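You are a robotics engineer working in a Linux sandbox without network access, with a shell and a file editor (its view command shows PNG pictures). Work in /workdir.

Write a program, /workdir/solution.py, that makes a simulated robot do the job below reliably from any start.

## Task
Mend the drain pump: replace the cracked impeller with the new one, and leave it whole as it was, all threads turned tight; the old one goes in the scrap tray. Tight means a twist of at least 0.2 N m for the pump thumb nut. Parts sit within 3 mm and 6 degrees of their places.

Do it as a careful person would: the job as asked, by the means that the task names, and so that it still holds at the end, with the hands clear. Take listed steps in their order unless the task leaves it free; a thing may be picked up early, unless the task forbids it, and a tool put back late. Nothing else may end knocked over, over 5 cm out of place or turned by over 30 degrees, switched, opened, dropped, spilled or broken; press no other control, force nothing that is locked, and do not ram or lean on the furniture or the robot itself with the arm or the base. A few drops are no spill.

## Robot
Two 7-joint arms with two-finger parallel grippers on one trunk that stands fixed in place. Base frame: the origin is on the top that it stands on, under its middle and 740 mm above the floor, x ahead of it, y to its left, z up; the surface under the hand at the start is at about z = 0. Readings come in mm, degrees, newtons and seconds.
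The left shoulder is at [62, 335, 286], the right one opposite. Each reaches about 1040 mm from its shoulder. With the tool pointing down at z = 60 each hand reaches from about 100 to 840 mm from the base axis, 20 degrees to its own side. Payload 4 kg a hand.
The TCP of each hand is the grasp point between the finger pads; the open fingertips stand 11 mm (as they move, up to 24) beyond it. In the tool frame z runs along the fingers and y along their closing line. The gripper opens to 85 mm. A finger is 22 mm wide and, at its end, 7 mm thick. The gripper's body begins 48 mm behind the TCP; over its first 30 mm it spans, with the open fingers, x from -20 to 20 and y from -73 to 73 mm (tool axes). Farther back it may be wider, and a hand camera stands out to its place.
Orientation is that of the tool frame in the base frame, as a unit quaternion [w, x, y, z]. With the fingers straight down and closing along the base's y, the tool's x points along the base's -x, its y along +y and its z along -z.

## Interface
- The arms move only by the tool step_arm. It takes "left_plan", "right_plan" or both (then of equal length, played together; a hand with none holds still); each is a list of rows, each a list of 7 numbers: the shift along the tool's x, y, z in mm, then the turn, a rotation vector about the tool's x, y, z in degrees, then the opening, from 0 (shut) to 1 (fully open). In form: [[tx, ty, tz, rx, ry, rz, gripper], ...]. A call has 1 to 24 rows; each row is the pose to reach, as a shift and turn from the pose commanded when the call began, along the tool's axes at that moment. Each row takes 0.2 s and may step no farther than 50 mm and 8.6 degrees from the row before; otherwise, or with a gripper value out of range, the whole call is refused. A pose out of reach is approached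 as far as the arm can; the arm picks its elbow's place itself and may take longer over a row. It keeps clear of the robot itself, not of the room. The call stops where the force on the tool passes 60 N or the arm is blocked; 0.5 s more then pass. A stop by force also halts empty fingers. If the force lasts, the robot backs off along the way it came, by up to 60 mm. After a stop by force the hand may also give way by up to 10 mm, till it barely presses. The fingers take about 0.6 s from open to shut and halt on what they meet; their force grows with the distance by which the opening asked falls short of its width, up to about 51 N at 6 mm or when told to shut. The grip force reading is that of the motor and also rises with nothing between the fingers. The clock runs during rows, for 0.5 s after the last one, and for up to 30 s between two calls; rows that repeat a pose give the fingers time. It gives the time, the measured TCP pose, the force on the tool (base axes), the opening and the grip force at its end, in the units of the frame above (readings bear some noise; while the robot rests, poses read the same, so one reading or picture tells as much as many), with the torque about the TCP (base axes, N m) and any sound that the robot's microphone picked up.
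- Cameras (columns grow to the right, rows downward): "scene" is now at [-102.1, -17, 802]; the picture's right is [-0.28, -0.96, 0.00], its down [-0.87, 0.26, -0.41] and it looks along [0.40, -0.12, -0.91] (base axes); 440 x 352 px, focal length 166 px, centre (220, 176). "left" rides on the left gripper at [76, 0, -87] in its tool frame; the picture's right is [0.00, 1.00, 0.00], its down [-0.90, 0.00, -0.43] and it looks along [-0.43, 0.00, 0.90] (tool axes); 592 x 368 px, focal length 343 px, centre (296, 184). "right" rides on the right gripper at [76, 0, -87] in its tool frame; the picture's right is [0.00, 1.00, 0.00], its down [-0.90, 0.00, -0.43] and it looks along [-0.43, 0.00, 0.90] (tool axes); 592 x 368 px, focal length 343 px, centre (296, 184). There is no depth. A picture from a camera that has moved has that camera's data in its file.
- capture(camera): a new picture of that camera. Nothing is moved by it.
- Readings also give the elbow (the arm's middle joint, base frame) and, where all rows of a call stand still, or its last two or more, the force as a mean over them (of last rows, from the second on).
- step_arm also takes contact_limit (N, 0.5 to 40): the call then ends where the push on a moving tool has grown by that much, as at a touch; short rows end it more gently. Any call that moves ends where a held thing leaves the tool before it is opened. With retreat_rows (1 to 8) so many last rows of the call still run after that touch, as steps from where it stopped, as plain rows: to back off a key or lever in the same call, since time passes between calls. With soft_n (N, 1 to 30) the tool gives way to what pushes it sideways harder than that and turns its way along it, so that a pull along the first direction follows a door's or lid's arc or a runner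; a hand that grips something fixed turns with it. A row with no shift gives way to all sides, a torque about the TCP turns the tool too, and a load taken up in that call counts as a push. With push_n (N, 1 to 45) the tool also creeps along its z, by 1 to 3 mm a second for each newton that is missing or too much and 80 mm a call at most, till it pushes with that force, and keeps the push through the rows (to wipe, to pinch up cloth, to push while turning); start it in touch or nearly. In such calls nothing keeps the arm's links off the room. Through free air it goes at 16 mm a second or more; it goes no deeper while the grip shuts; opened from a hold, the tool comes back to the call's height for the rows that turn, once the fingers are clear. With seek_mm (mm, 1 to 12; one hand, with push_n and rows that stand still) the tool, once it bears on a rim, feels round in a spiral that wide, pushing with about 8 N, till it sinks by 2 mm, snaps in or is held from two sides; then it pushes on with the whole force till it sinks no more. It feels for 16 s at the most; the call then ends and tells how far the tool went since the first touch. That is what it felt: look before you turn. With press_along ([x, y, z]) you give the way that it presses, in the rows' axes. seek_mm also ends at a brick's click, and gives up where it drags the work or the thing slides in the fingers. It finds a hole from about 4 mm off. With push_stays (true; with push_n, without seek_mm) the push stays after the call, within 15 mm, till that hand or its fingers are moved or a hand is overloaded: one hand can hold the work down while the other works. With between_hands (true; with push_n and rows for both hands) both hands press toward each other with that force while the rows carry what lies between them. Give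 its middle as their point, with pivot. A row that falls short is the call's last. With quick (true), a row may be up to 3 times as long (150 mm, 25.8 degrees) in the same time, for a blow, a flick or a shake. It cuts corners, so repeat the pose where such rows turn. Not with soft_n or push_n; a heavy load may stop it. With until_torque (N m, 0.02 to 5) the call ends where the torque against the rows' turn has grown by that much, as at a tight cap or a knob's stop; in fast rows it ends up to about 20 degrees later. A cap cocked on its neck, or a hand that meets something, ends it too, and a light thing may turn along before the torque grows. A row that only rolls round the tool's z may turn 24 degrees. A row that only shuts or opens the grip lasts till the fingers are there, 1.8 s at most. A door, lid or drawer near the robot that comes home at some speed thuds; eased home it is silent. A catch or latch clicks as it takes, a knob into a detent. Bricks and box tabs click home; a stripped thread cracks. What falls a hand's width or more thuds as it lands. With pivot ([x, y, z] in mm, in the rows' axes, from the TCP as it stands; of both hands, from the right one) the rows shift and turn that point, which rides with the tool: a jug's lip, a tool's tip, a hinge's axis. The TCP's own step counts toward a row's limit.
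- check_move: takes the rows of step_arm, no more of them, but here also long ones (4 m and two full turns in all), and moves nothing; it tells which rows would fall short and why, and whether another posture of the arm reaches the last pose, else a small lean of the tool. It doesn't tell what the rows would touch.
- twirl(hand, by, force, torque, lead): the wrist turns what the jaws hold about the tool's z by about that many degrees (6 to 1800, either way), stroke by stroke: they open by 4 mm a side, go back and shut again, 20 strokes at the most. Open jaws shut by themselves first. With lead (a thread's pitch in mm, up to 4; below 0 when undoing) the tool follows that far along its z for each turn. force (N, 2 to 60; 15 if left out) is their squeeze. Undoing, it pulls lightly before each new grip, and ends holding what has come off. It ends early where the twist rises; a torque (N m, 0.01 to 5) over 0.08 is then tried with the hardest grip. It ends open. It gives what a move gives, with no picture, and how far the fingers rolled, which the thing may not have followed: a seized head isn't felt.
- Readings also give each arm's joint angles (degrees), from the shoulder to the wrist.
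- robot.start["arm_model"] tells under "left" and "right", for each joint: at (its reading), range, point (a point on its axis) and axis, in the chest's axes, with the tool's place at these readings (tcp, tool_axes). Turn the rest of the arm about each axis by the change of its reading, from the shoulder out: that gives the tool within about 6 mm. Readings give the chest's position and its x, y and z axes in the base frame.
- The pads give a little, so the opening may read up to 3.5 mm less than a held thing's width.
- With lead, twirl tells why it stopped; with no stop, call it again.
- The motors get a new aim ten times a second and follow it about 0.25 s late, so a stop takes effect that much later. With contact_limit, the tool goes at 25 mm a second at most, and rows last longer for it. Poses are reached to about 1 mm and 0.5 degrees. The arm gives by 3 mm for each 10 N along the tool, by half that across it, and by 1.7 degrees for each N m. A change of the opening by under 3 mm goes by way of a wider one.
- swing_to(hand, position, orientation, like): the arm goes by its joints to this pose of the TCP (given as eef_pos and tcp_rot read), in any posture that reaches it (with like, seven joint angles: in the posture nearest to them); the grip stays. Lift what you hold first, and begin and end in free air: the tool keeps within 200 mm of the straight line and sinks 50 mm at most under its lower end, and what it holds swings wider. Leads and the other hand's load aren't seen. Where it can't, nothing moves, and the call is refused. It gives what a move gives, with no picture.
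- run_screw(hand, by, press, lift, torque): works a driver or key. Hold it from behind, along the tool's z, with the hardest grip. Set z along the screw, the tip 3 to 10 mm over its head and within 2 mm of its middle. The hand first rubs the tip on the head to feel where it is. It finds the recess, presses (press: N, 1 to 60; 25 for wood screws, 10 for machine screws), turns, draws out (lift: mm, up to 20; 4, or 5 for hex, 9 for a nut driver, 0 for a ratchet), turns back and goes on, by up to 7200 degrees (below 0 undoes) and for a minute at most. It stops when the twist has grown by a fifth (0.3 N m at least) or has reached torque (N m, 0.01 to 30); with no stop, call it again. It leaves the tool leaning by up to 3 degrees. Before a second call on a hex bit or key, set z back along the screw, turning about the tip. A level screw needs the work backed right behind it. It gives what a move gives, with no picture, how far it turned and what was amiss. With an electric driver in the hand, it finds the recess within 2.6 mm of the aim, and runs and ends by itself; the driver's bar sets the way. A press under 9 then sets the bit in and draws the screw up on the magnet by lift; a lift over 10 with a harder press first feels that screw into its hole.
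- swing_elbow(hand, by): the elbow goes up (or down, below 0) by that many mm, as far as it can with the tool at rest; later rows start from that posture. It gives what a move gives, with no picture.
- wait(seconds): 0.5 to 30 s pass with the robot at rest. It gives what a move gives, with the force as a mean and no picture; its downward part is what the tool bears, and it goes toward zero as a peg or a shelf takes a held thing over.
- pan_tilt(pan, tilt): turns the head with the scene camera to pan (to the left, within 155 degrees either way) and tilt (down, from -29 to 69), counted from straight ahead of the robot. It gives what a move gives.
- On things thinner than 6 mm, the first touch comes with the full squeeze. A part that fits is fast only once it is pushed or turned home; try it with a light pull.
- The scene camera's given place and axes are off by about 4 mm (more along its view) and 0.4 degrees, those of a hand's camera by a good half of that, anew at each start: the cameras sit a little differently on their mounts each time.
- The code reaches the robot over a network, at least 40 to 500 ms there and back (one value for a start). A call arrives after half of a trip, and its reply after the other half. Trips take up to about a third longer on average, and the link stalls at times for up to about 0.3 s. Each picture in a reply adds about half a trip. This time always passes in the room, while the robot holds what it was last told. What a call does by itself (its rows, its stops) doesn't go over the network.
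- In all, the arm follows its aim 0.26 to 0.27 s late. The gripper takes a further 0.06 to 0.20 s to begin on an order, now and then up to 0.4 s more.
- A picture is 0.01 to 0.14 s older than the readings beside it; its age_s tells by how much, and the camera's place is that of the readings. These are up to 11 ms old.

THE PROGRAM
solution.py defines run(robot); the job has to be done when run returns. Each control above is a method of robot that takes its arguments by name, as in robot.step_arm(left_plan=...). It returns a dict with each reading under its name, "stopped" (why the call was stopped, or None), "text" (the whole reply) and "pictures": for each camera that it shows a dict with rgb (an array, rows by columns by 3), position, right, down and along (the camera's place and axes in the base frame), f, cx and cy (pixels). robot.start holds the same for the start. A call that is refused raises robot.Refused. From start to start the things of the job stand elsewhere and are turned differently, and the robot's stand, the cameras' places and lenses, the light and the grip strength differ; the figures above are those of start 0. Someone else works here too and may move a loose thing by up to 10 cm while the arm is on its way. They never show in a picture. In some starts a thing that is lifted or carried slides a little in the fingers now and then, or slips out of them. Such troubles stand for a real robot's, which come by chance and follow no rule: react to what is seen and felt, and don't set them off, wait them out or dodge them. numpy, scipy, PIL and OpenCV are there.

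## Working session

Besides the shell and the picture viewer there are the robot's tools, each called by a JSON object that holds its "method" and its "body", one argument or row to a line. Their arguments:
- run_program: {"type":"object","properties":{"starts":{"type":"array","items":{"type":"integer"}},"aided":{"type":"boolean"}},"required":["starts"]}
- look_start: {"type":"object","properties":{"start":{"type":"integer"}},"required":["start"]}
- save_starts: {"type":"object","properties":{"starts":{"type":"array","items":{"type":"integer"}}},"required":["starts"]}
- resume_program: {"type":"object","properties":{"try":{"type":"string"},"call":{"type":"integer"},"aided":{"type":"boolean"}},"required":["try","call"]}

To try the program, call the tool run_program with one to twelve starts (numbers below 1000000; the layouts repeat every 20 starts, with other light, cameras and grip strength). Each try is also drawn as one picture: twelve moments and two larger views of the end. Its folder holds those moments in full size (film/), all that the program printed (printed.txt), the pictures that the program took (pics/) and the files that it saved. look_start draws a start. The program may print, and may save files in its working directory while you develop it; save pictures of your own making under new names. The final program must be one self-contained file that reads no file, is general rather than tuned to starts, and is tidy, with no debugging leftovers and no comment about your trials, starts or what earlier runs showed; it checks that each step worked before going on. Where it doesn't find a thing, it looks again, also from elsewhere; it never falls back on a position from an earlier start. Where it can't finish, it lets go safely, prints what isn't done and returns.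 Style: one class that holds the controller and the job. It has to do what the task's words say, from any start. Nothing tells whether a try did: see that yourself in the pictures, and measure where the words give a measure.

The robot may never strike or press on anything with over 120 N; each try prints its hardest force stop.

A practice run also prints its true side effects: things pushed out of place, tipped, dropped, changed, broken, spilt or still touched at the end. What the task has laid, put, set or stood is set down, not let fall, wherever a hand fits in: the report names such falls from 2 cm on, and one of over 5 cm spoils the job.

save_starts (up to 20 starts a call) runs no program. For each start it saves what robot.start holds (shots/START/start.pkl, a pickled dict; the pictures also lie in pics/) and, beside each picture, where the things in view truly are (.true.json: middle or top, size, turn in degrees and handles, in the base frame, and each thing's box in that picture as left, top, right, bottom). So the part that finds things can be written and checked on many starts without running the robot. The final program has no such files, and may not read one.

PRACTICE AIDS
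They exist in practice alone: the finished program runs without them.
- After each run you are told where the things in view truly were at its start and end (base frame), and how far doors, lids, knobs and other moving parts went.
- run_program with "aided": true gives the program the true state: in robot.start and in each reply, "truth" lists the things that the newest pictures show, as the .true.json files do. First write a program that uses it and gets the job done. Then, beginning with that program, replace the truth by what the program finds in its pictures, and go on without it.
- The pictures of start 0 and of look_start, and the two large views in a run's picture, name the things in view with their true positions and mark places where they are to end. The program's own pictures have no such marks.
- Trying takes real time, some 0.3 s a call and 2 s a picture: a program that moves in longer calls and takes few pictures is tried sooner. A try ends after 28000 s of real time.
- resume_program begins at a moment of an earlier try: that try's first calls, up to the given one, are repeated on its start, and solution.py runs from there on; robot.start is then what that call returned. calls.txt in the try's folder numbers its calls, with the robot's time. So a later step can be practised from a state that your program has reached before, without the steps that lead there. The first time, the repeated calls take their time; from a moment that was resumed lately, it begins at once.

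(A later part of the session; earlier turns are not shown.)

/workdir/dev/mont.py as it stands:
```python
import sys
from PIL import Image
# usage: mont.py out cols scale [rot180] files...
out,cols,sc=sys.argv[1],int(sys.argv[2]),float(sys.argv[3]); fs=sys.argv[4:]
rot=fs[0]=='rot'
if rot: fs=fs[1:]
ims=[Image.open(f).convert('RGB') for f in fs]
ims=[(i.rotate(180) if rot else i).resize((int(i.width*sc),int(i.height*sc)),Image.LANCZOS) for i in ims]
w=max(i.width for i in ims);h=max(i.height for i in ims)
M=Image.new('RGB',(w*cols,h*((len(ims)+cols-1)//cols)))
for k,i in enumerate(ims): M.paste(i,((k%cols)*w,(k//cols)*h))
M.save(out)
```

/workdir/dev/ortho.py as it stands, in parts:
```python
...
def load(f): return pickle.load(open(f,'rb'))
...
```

View /workdir/pics/m1.png

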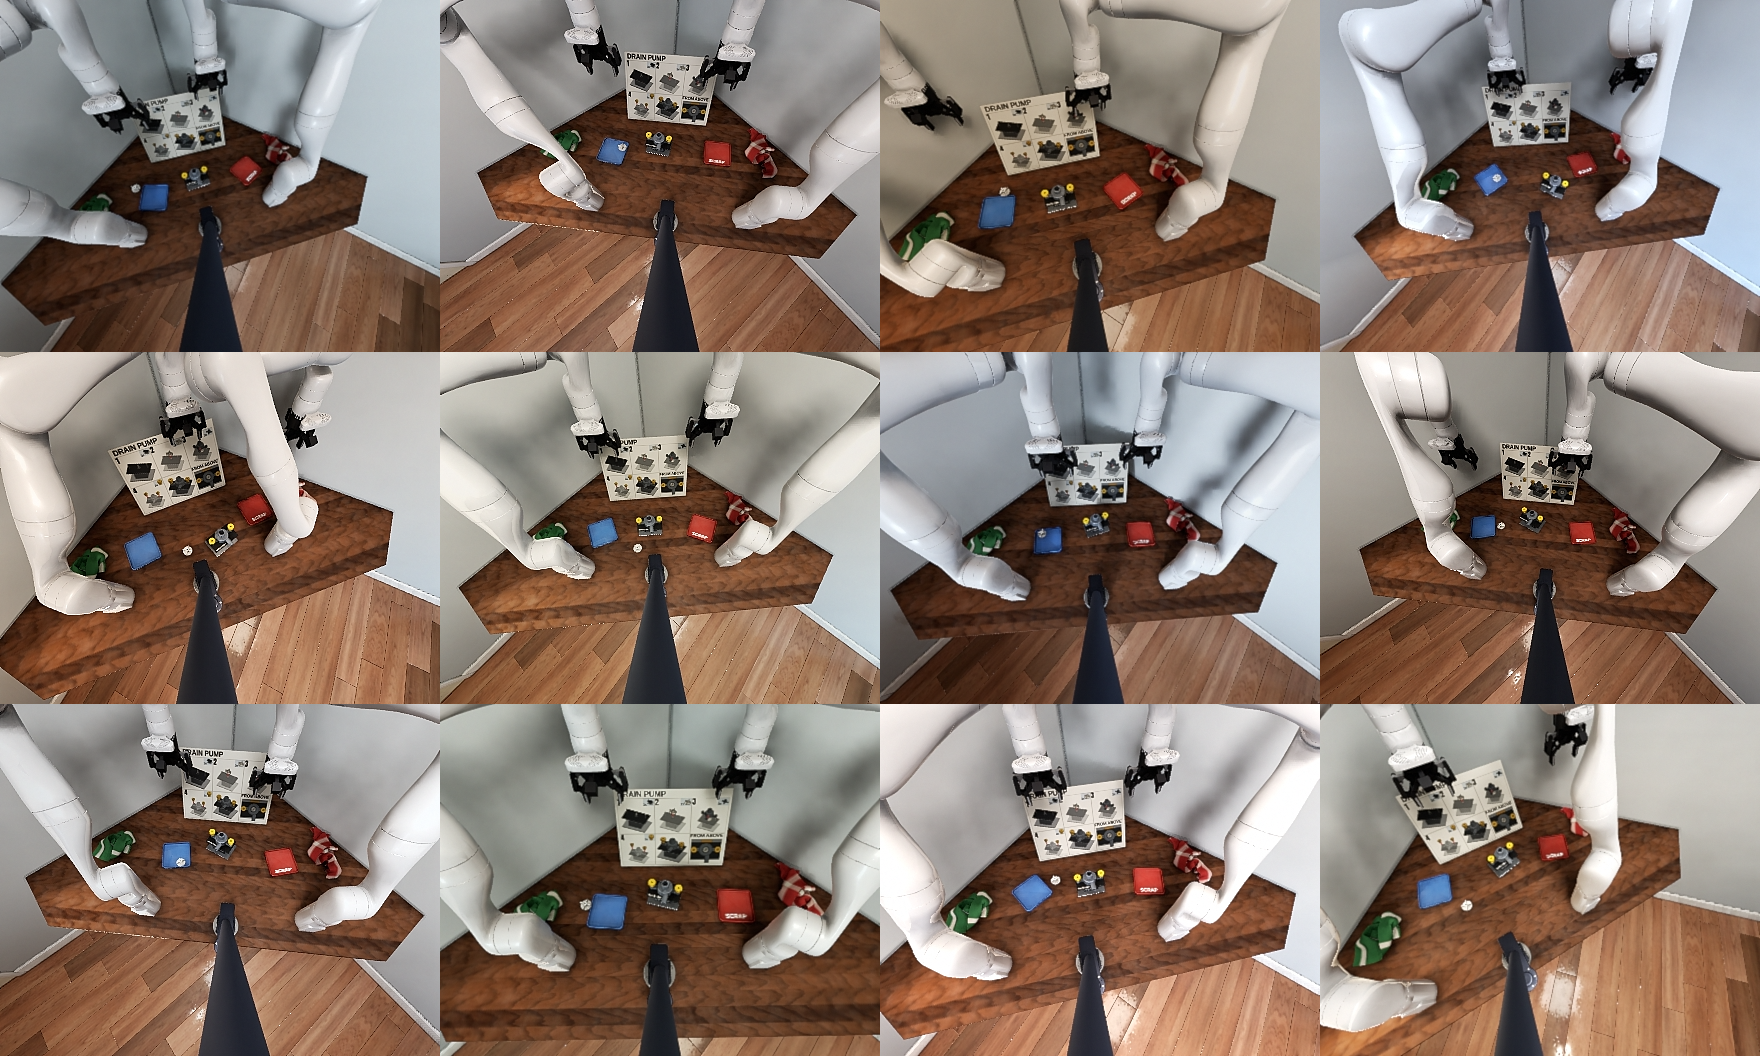

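View /workdir/pics/m2.png

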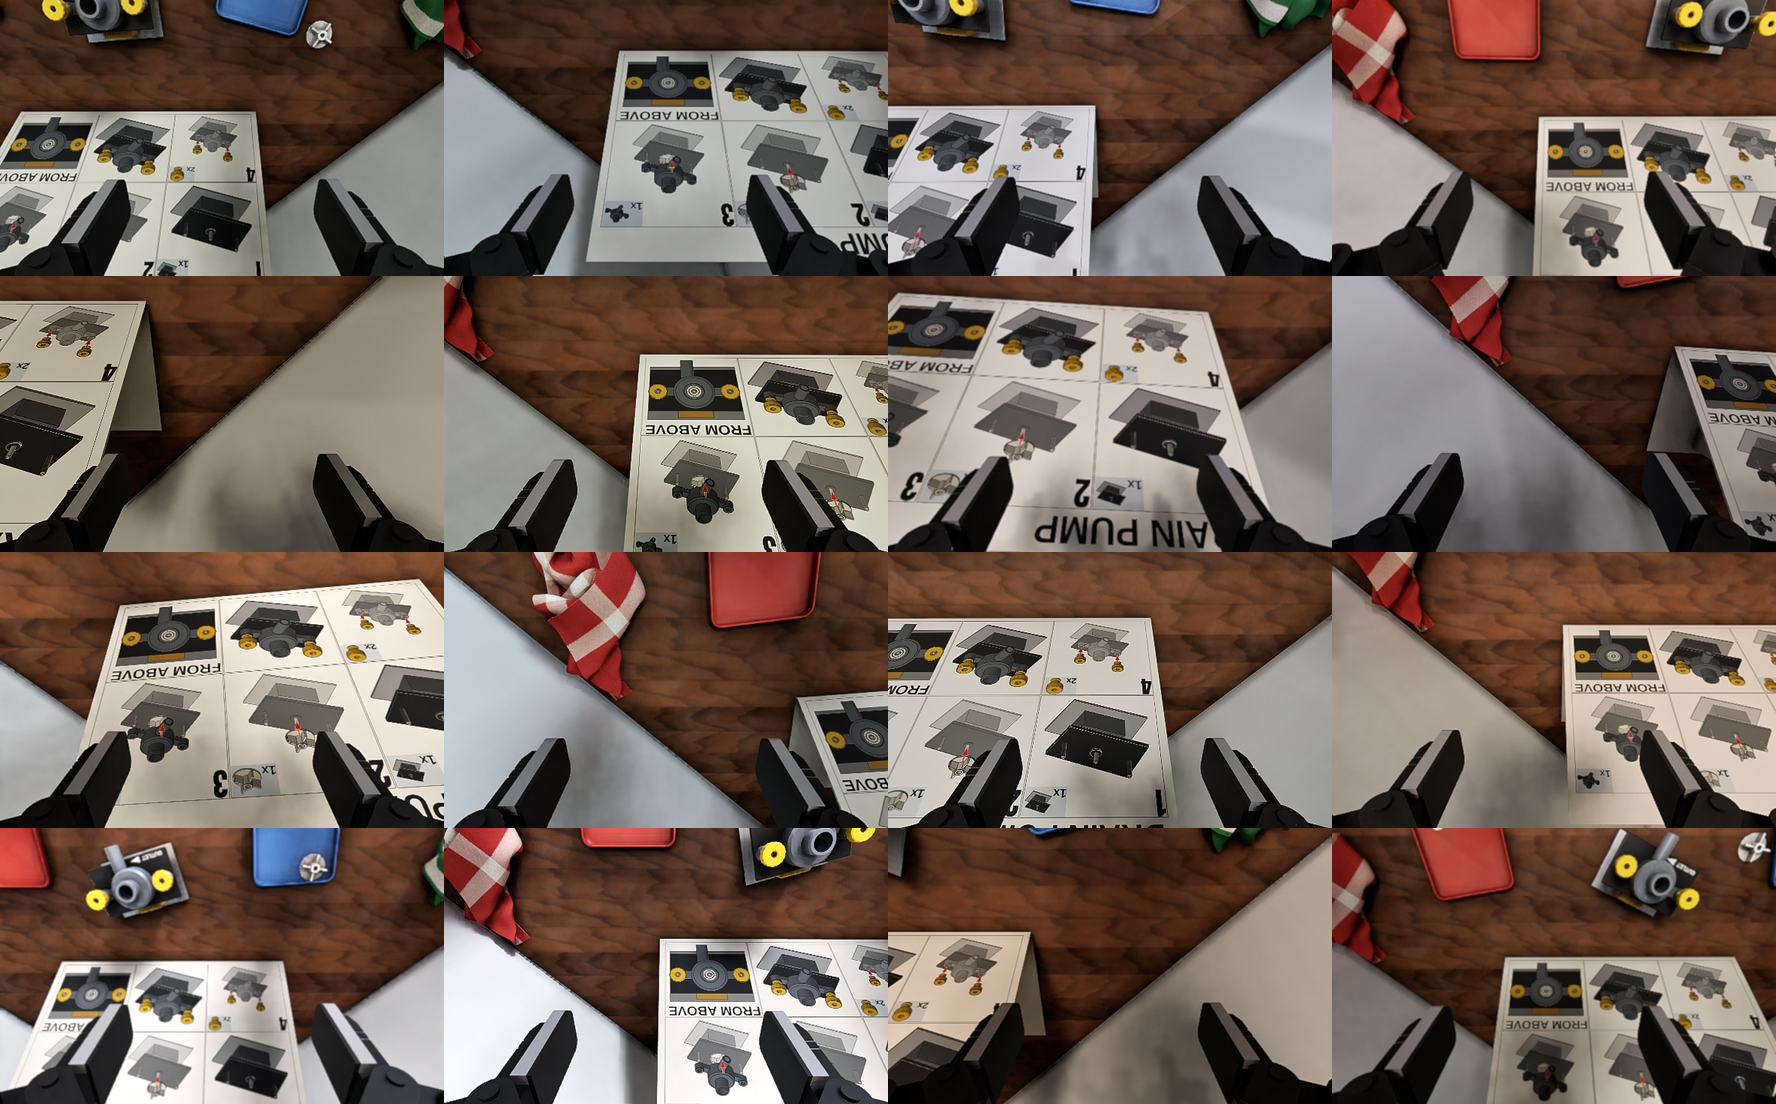

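View /workdir/pics/m3.png

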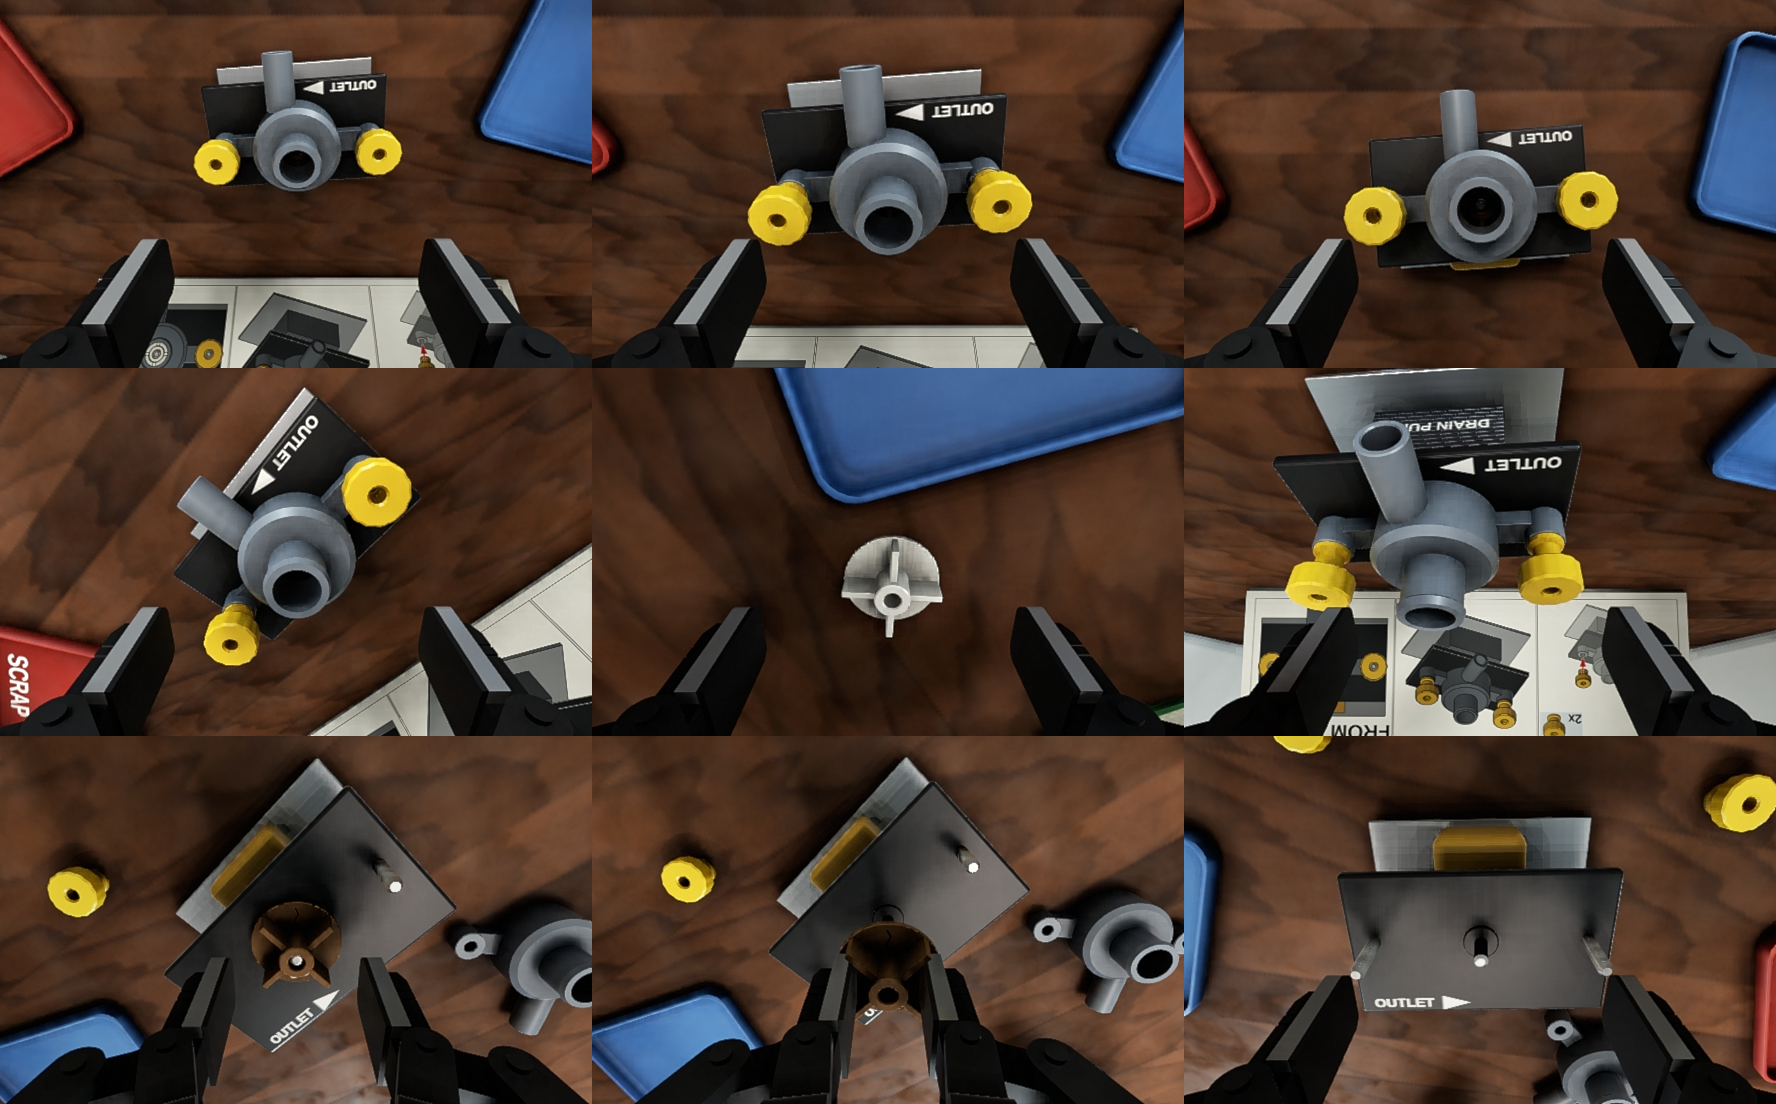

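```bash
cd /workdir; cat > /tmp/l.py <<'E'
import json,pickle,numpy as np
for i in range(20):
    t=json.load(open(f'shots/{i}/pics/000_scene.true.json'))['things']
    d={}
    for x in t: d.setdefault(x['name'],x)
    s=pickle.load(open(f'shots/{i}/start.pkl','rb'))
    f=lambda n:'%4d %4d %4d'%(*d[n]['centre'][:2],d[n]['yaw']) if n in d else '   -    -    -'
    print('%2d'%i,'| P',f('drain pump motor'),'| I',f('new impeller'),d.get('new impeller',{}).get('foot_top_z',[0])[0],'| B',f('spares tray'),'| R',f('scrap tray'),'| L',f('drain pump leaflet'), '|', np.round(s['left_eef_pos']),np.round(s['right_eef_pos']), s['chest position'])
s=pickle.load(open(f'shots/0/start.pkl','rb'))
print(s.keys()); print(s['arm_model']); print(s['text'])
for i in range(20):
    s=pickle.load(open(f'shots/{i}/start.pkl','rb'))
    print(i,[round(a) for a in s['left_joint angles']],[round(a) for a in s['right_joint angles']], s['head pan, tilt'], s['pictures']['scene']['position'], s['pictures']['scene']['f'])
E
python /tmp/l.py; python dev/mont.py pics/m1.png 4 1.0 $(for i in $(seq 12 19); do ls shots/$i/pics/*scene.png; done)
```

```text
 0 | P  253    8  -86 | I  291  319   57 0.0 | B  215  231 -104 | R  231 -256  -63 | L  515   14  -90 | [338. 164. 360.] [ 442. -126.  337.] [0.1, -0.1, 285.8]
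 1 | P  371   71  -96 | I  344  254   89 4.0 | B  316  296  -98 | R  361 -220  -91 | L  621   49  -90 | [464. 283. 331.] [ 441. -132.  332.] [0.0, -0.3, 285.8]
 2 | P  280   49  -90 | I  376  277  -56 0.0 | B  290  304  -99 | R  255 -211  -68 | L  550   49  -90 | [515. 357. 285.] [ 444. -120.  306.] [-0.2, -0.1, 285.9]
 3 | P  209 -111 -123 | I  295  172  -81 4.0 | B  290  202  -59 | R  316 -279  -80 | L  578  -30  -93 | [541.  46. 304.] [ 467. -418.  320.] [0.1, -0.2, 285.7]
 4 | P  154 -116  -70 | I  161   37  153 0.0 | B    -    -    - | R  249 -317  -83 | L  504  -18  -85 | [451. -89. 307.] [ 325. -435.  270.] [0.2, -0.0, 285.9]
 5 | P  245   14  -90 | I  137   82   53 0.0 | B  232  256  -73 | R  215 -250 -114 | L  515   14  -90 | [430. 164. 313.] [ 408. -213.  356.] [-0.1, -0.1, 285.6]
 6 | P  344  -18  -74 | I  321  255   80 4.0 | B  282  222  -86 | R  286 -238  -90 | L  586   14  -90 | [361. 107. 365.] [ 421. -185.  328.] [0.1, -0.0, 285.5]
 7 | P  347   98 -115 | I  307  269  -12 0.0 | B  288  361  -76 | R  311 -173  -80 | L  586   85  -90 | [449. 411. 272.] [374. -40. 353.] [0.0, 0.0, 285.9]
 8 | P  373   53 -116 | I  272  232  121 4.0 | B  307  259  -81 | R  319 -230  -74 | L  621   49  -90 | [487. 242. 287.] [ 447. -108.  274.] [0.0, 0.0, 285.7]
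 9 | P  281  -24 -105 | I  249  276  -14 0.0 | B  220  190  -95 | R  237 -288  -93 | L  515  -57  -90 | [434. 153. 344.] [ 488. -239.  306.] [-0.2, 0.0, 286.0]
10 | P  315  -57  -90 | I  373   91  113 0.0 | B  330  196  -58 | R  280 -314 -102 | L  586  -57  -90 | [458.  46. 367.] [ 461. -288.  340.] [0.1, -0.2, 285.8]
11 | P  388 -133  -78 | I  282   85 -103 0.0 | B  409  177 -102 | R  345 -369 -111 | L  621  -92  -90 | [460. -14. 370.] [ 458. -457.  345.] [0.0, 0.1, 285.8]
12 | P  211  216  -76 | I  196  410  -42 0.0 | B  321  436  -72 | R  272  -23  134 | L  623  158  -91 | [407. 598. 327.] [373.  52. 277.] [0.0, 0.0, 285.8]
13 | P  351  -24  -81 | I  310  215   16 4.0 | B  344  250 -102 | R  315 -242 -111 | L  621  -21  -90 | [436. 148. 333.] [ 426. -172.  334.] [0.1, -0.1, 285.7]
14 | P  344   56  -71 | I  288  226  114 0.0 | B  273  356  -82 | R  291 -188  -68 | L  586   85  -90 | [410. 208. 344.] [ 448. -104.  313.] [-0.0, 0.2, 285.9]
15 | P  315  -57  -90 | I  314  283  169 0.0 | B  332  183  -99 | R  304 -282 -128 | L  586  -57  -90 | [433. 156. 273.] [ 464. -284.  313.] [0.2, 0.2, 285.9]
16 | P  308  -69  -59 | I  256  213   -4 4.0 | B  268  242  -78 | R  256 -276  -69 | L  550  -21  -90 | [454.  70. 369.] [ 469. -342.  280.] [0.0, 0.0, 286.0]
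17 | P  215  -57 -132 | I  262  350  101 0.0 | B  280  221  -75 | R  338 -229 -103 | L  581   21  -94 | [447. 108. 326.] [ 478. -258.  286.] [-0.2, -0.1, 285.8]
18 | P  289  -26  -83 | I  335  195  141 4.0 | B  303  215  -85 | R  262 -268 -109 | L  550  -21  -90 | [442. 128. 342.] [ 416. -195.  322.] [0.0, 0.1, 286.0]
19 | P  247   81  -86 | I  268  299  153 4.0 | B  274  320 -107 | R  218 -180  -87 | L  516   83  -89 | [393. 375. 322.] [374. -36. 334.] [-0.0, 0.2, 285.8]
dict_keys(['stopped', 'text', 't', 'left_eef_pos', 'left_tcp_rot', 'left_contact_force', 'left_ft_torque', 'left_finger_gap', 'left_grasp_force', 'left_joint angles', 'left_elbow', 'right_eef_pos', 'right_tcp_rot', 'right_contact_force', 'right_ft_torque', 'right_finger_gap', 'right_grasp_force', 'right_joint angles', 'right_elbow', 'chest position', 'chest axes', 'head pan, tilt', 'pictures', 'arm_model'])
{'left': {'at': [16.38, 2.14, -14.78, 94.78, 0.56, 83.14, 148.77], 'range': [[-175.0, 175.0], [-126.0, 126.0], [-175.0, 175.0], [2.0, 145.0], [-175.0, 175.0], [-117.0, 117.0], [-175.0, 175.0]], 'point': [[60.0, 330.0, -128.3], [61.5, 335.2, 0.0], [70.9, 339.1, 210.3], [75.1, 331.4, 420.6], [248.8, 218.7, 395.8], [338.7, 164.0, 383.1], [338.6, 163.8, 215.7]], 'axis': [[0.0, 0.0, -1.0], [0.2821, 0.9594, 0.0], [0.0359, -0.0106, 0.9993], [0.5173, 0.8557, -0.0095], [0.8491, -0.5146, -0.1193], [0.5183, 0.8552, 0.0001], [0.0003, 0.0, -1.0]], 'slides': [False, False, False, False, False, False, False], 'tcp': [338.6, 163.8, 73.6], 'tool_axes': [[-1.0, -0.0001, -0.0003], [-0.0001, 1.0, 0.0], [0.0003, 0.0, -1.0]]}, 'right': {'at': [4.84, 20.03, -33.67, 80.04, 11.02, 83.19, 141.79], 'range': [[-175.0, 175.0], [-126.0, 126.0], [-175.0, 175.0], [2.0, 145.0], [-175.0, 175.0], [-117.0, 117.0], [-175.0, 175.0]], 'point':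 [[60.0, -330.0, -128.3], [60.5, -335.4, 0.0], [132.8, -335.6, 197.7], [200.8, -324.5, 396.6], [359.7, -191.5, 373.1], [442.3, -126.3, 360.6], [442.2, -126.1, 193.1]], 'axis': [[0.0, 0.0, 1.0], [-0.0845, 0.9964, 0.0], [-0.3413, -0.0289, -0.9395], [-0.5893, 0.7853, 0.1899], [-0.7802, -0.6142, 0.1183], [-0.6185, 0.7858, 0.0001], [-0.0001, -0.0002, 1.0]], 'slides': [False, False, False, False, False, False, False], 'tcp': [442.2, -126.1, 51.1], 'tool_axes': [[-1.0, 0.0001, -0.0001], [0.0001, 1.0, 0.0002], [0.0001, 0.0002, -1.0]]}}
t: 0.0
left_eef_pos: [338.5, 163.8, 359.5]
left_tcp_rot: [0.0, 0.0, 1.0, 0.0]
left_contact_force: [-0.4, -0.6, -0.6]
left_ft_torque: [-0.02, 0.02, 0.02]
left_finger_gap: 85.1
left_grasp_force: 0.0
left_joint angles: [16.4, 2.1, -14.8, 94.8, 0.6, 83.1, 148.8]
left_elbow: [73.6, 332.2, 705.6]
right_eef_pos: [442.1, -126.1, 336.7]
right_tcp_rot: [0.0, 0.0, 1.0, 0.0]
right_contact_force: [-0.2, 0.3, 0.7]
right_ft_torque: [0.01, -0.01, 0.0]
right_finger_gap: 85.2
right_grasp_force: 0.0
right_joint angles: [4.8, 20.0, -33.7, 80.0, 11.0, 83.2, 141.8]
right_elbow: [200.6, -324.0, 684.6]
chest position: [0.1, -0.1, 285.8]
chest axes: [[1.0, 0.0, 0.0], [0.0, 1.0, 0.0], [0.0, 0.0, 1.0]]
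head pan, tilt: [-16.3, 65.7]
0 [16, 2, -15, 95, 1, 83, 149] [5, 20, -34, 80, 11, 83, 142] [-16.3, 65.7] [-102.1  -17.   802. ] 166.0
1 [135, -45, 79, 88, 45, 99, 128] [0, 21, -40, 82, 13, 82, 140] [6.7, 68.1] [-103.2    6.7  799.5] 180.2
2 [-44, 54, -95, 82, 54, 99, 137] [7, 21, -31, 84, 11, 78, 141] [-14.5, 60.3] [-95.2 -16.7 807.9] 207.3
3 [21, 37, -21, 57, 13, 88, 142] [37, 27, 76, 88, -26, 85, -140] [-7.5, 64.5] [-98.7  -8.1 803.2] 170.5
4 [37, 40, -23, 52, 14, 91, 125] [-134, -36, -70, 113, -34, 83, -107] [-19.0, 66.9] [-104.4  -19.1  800.7] 188.8
5 [-5, 18, -39, 89, 11, 78, 145] [-33, 18, -69, 88, 17, 86, 143] [-4.9, 67.0] [-101.6   -5.   800.6] 167.6
6 [13, 10, -28, 86, 5, 85, 138] [-19, 18, -56, 89, 15, 81, 142] [-3.8, 61.7] [-94.9  -4.2 806.4] 177.0
7 [34, 22, 64, 98, -20, 73, -146] [40, 16, -4, 79, 1, 85, 137] [6.5, 62.2] [-95.8   7.3 805.8] 165.1
8 [-28, 31, -64, 86, 28, 80, 142] [8, 24, -32, 87, 13, 73, 138] [5.6, 68.7] [-103.9    5.5  798.8] 190.8
9 [-3, 18, -39, 82, 11, 84, 144] [-27, 31, -64, 83, 28, 83, 143] [-1.6, 61.3] [-94.3  -1.8 806.7] 228.0
10 [33, 25, -4, 64, 2, 91, 143] [-41, 30, -77, 84, 29, 88, 145] [-11.6, 61.7] [-96.1 -13.1 806.3] 203.7
11 [40, 31, -2, 54, 1, 96, 139] [26, 22, 65, 84, -20, 87, -142] [-30.2, 63.9] [-105.8  -31.5  803.8] 202.9
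12 [-27, 18, 15, 82, -5, 81, -138] [51, 27, 0, 77, 0, 76, 130] [14.8, 67.4] [-103.7   15.   800.2] 213.6
13 [-2, 19, -39, 84, 12, 82, 143] [-15, 19, -52, 86, 15, 82, 142] [7.9, 68.8] [-104.2    7.8  798.8] 212.7
14 [-14, 12, -41, 90, 8, 82, 152] [8, 23, -33, 81, 12, 80, 139] [-2.0, 68.8] [-103.6   -2.   798.8] 209.4
15 [-3, 20, -38, 93, 13, 71, 142] [-42, 35, -82, 88, 34, 87, 139] [-4.2, 56.3] [-88.8  -5.2 812.8] 170.5
16 [19, 24, -24, 67, 9, 91, 139] [50, 31, 81, 95, -31, 81, -145] [-8.9, 62.4] [-96.4 -10.  805.5] 166.7
17 [13, 21, -25, 79, 9, 82, 142] [-33, 33, -70, 88, 31, 80, 141] [-4.9, 65.9] [-100.2   -5.2  801.7] 193.3
18 [6, 20, -32, 80, 10, 84, 142] [-22, 18, -58, 91, 15, 79, 143] [2.3, 68.8] [-103.7    2.2  798.8] 208.4
19 [-129, -40, -71, 98, -38, 96, -122] [39, 17, -6, 82, 2, 82, 136] [6.5, 68.8] [-104.     6.4  798.9] 170.5
```

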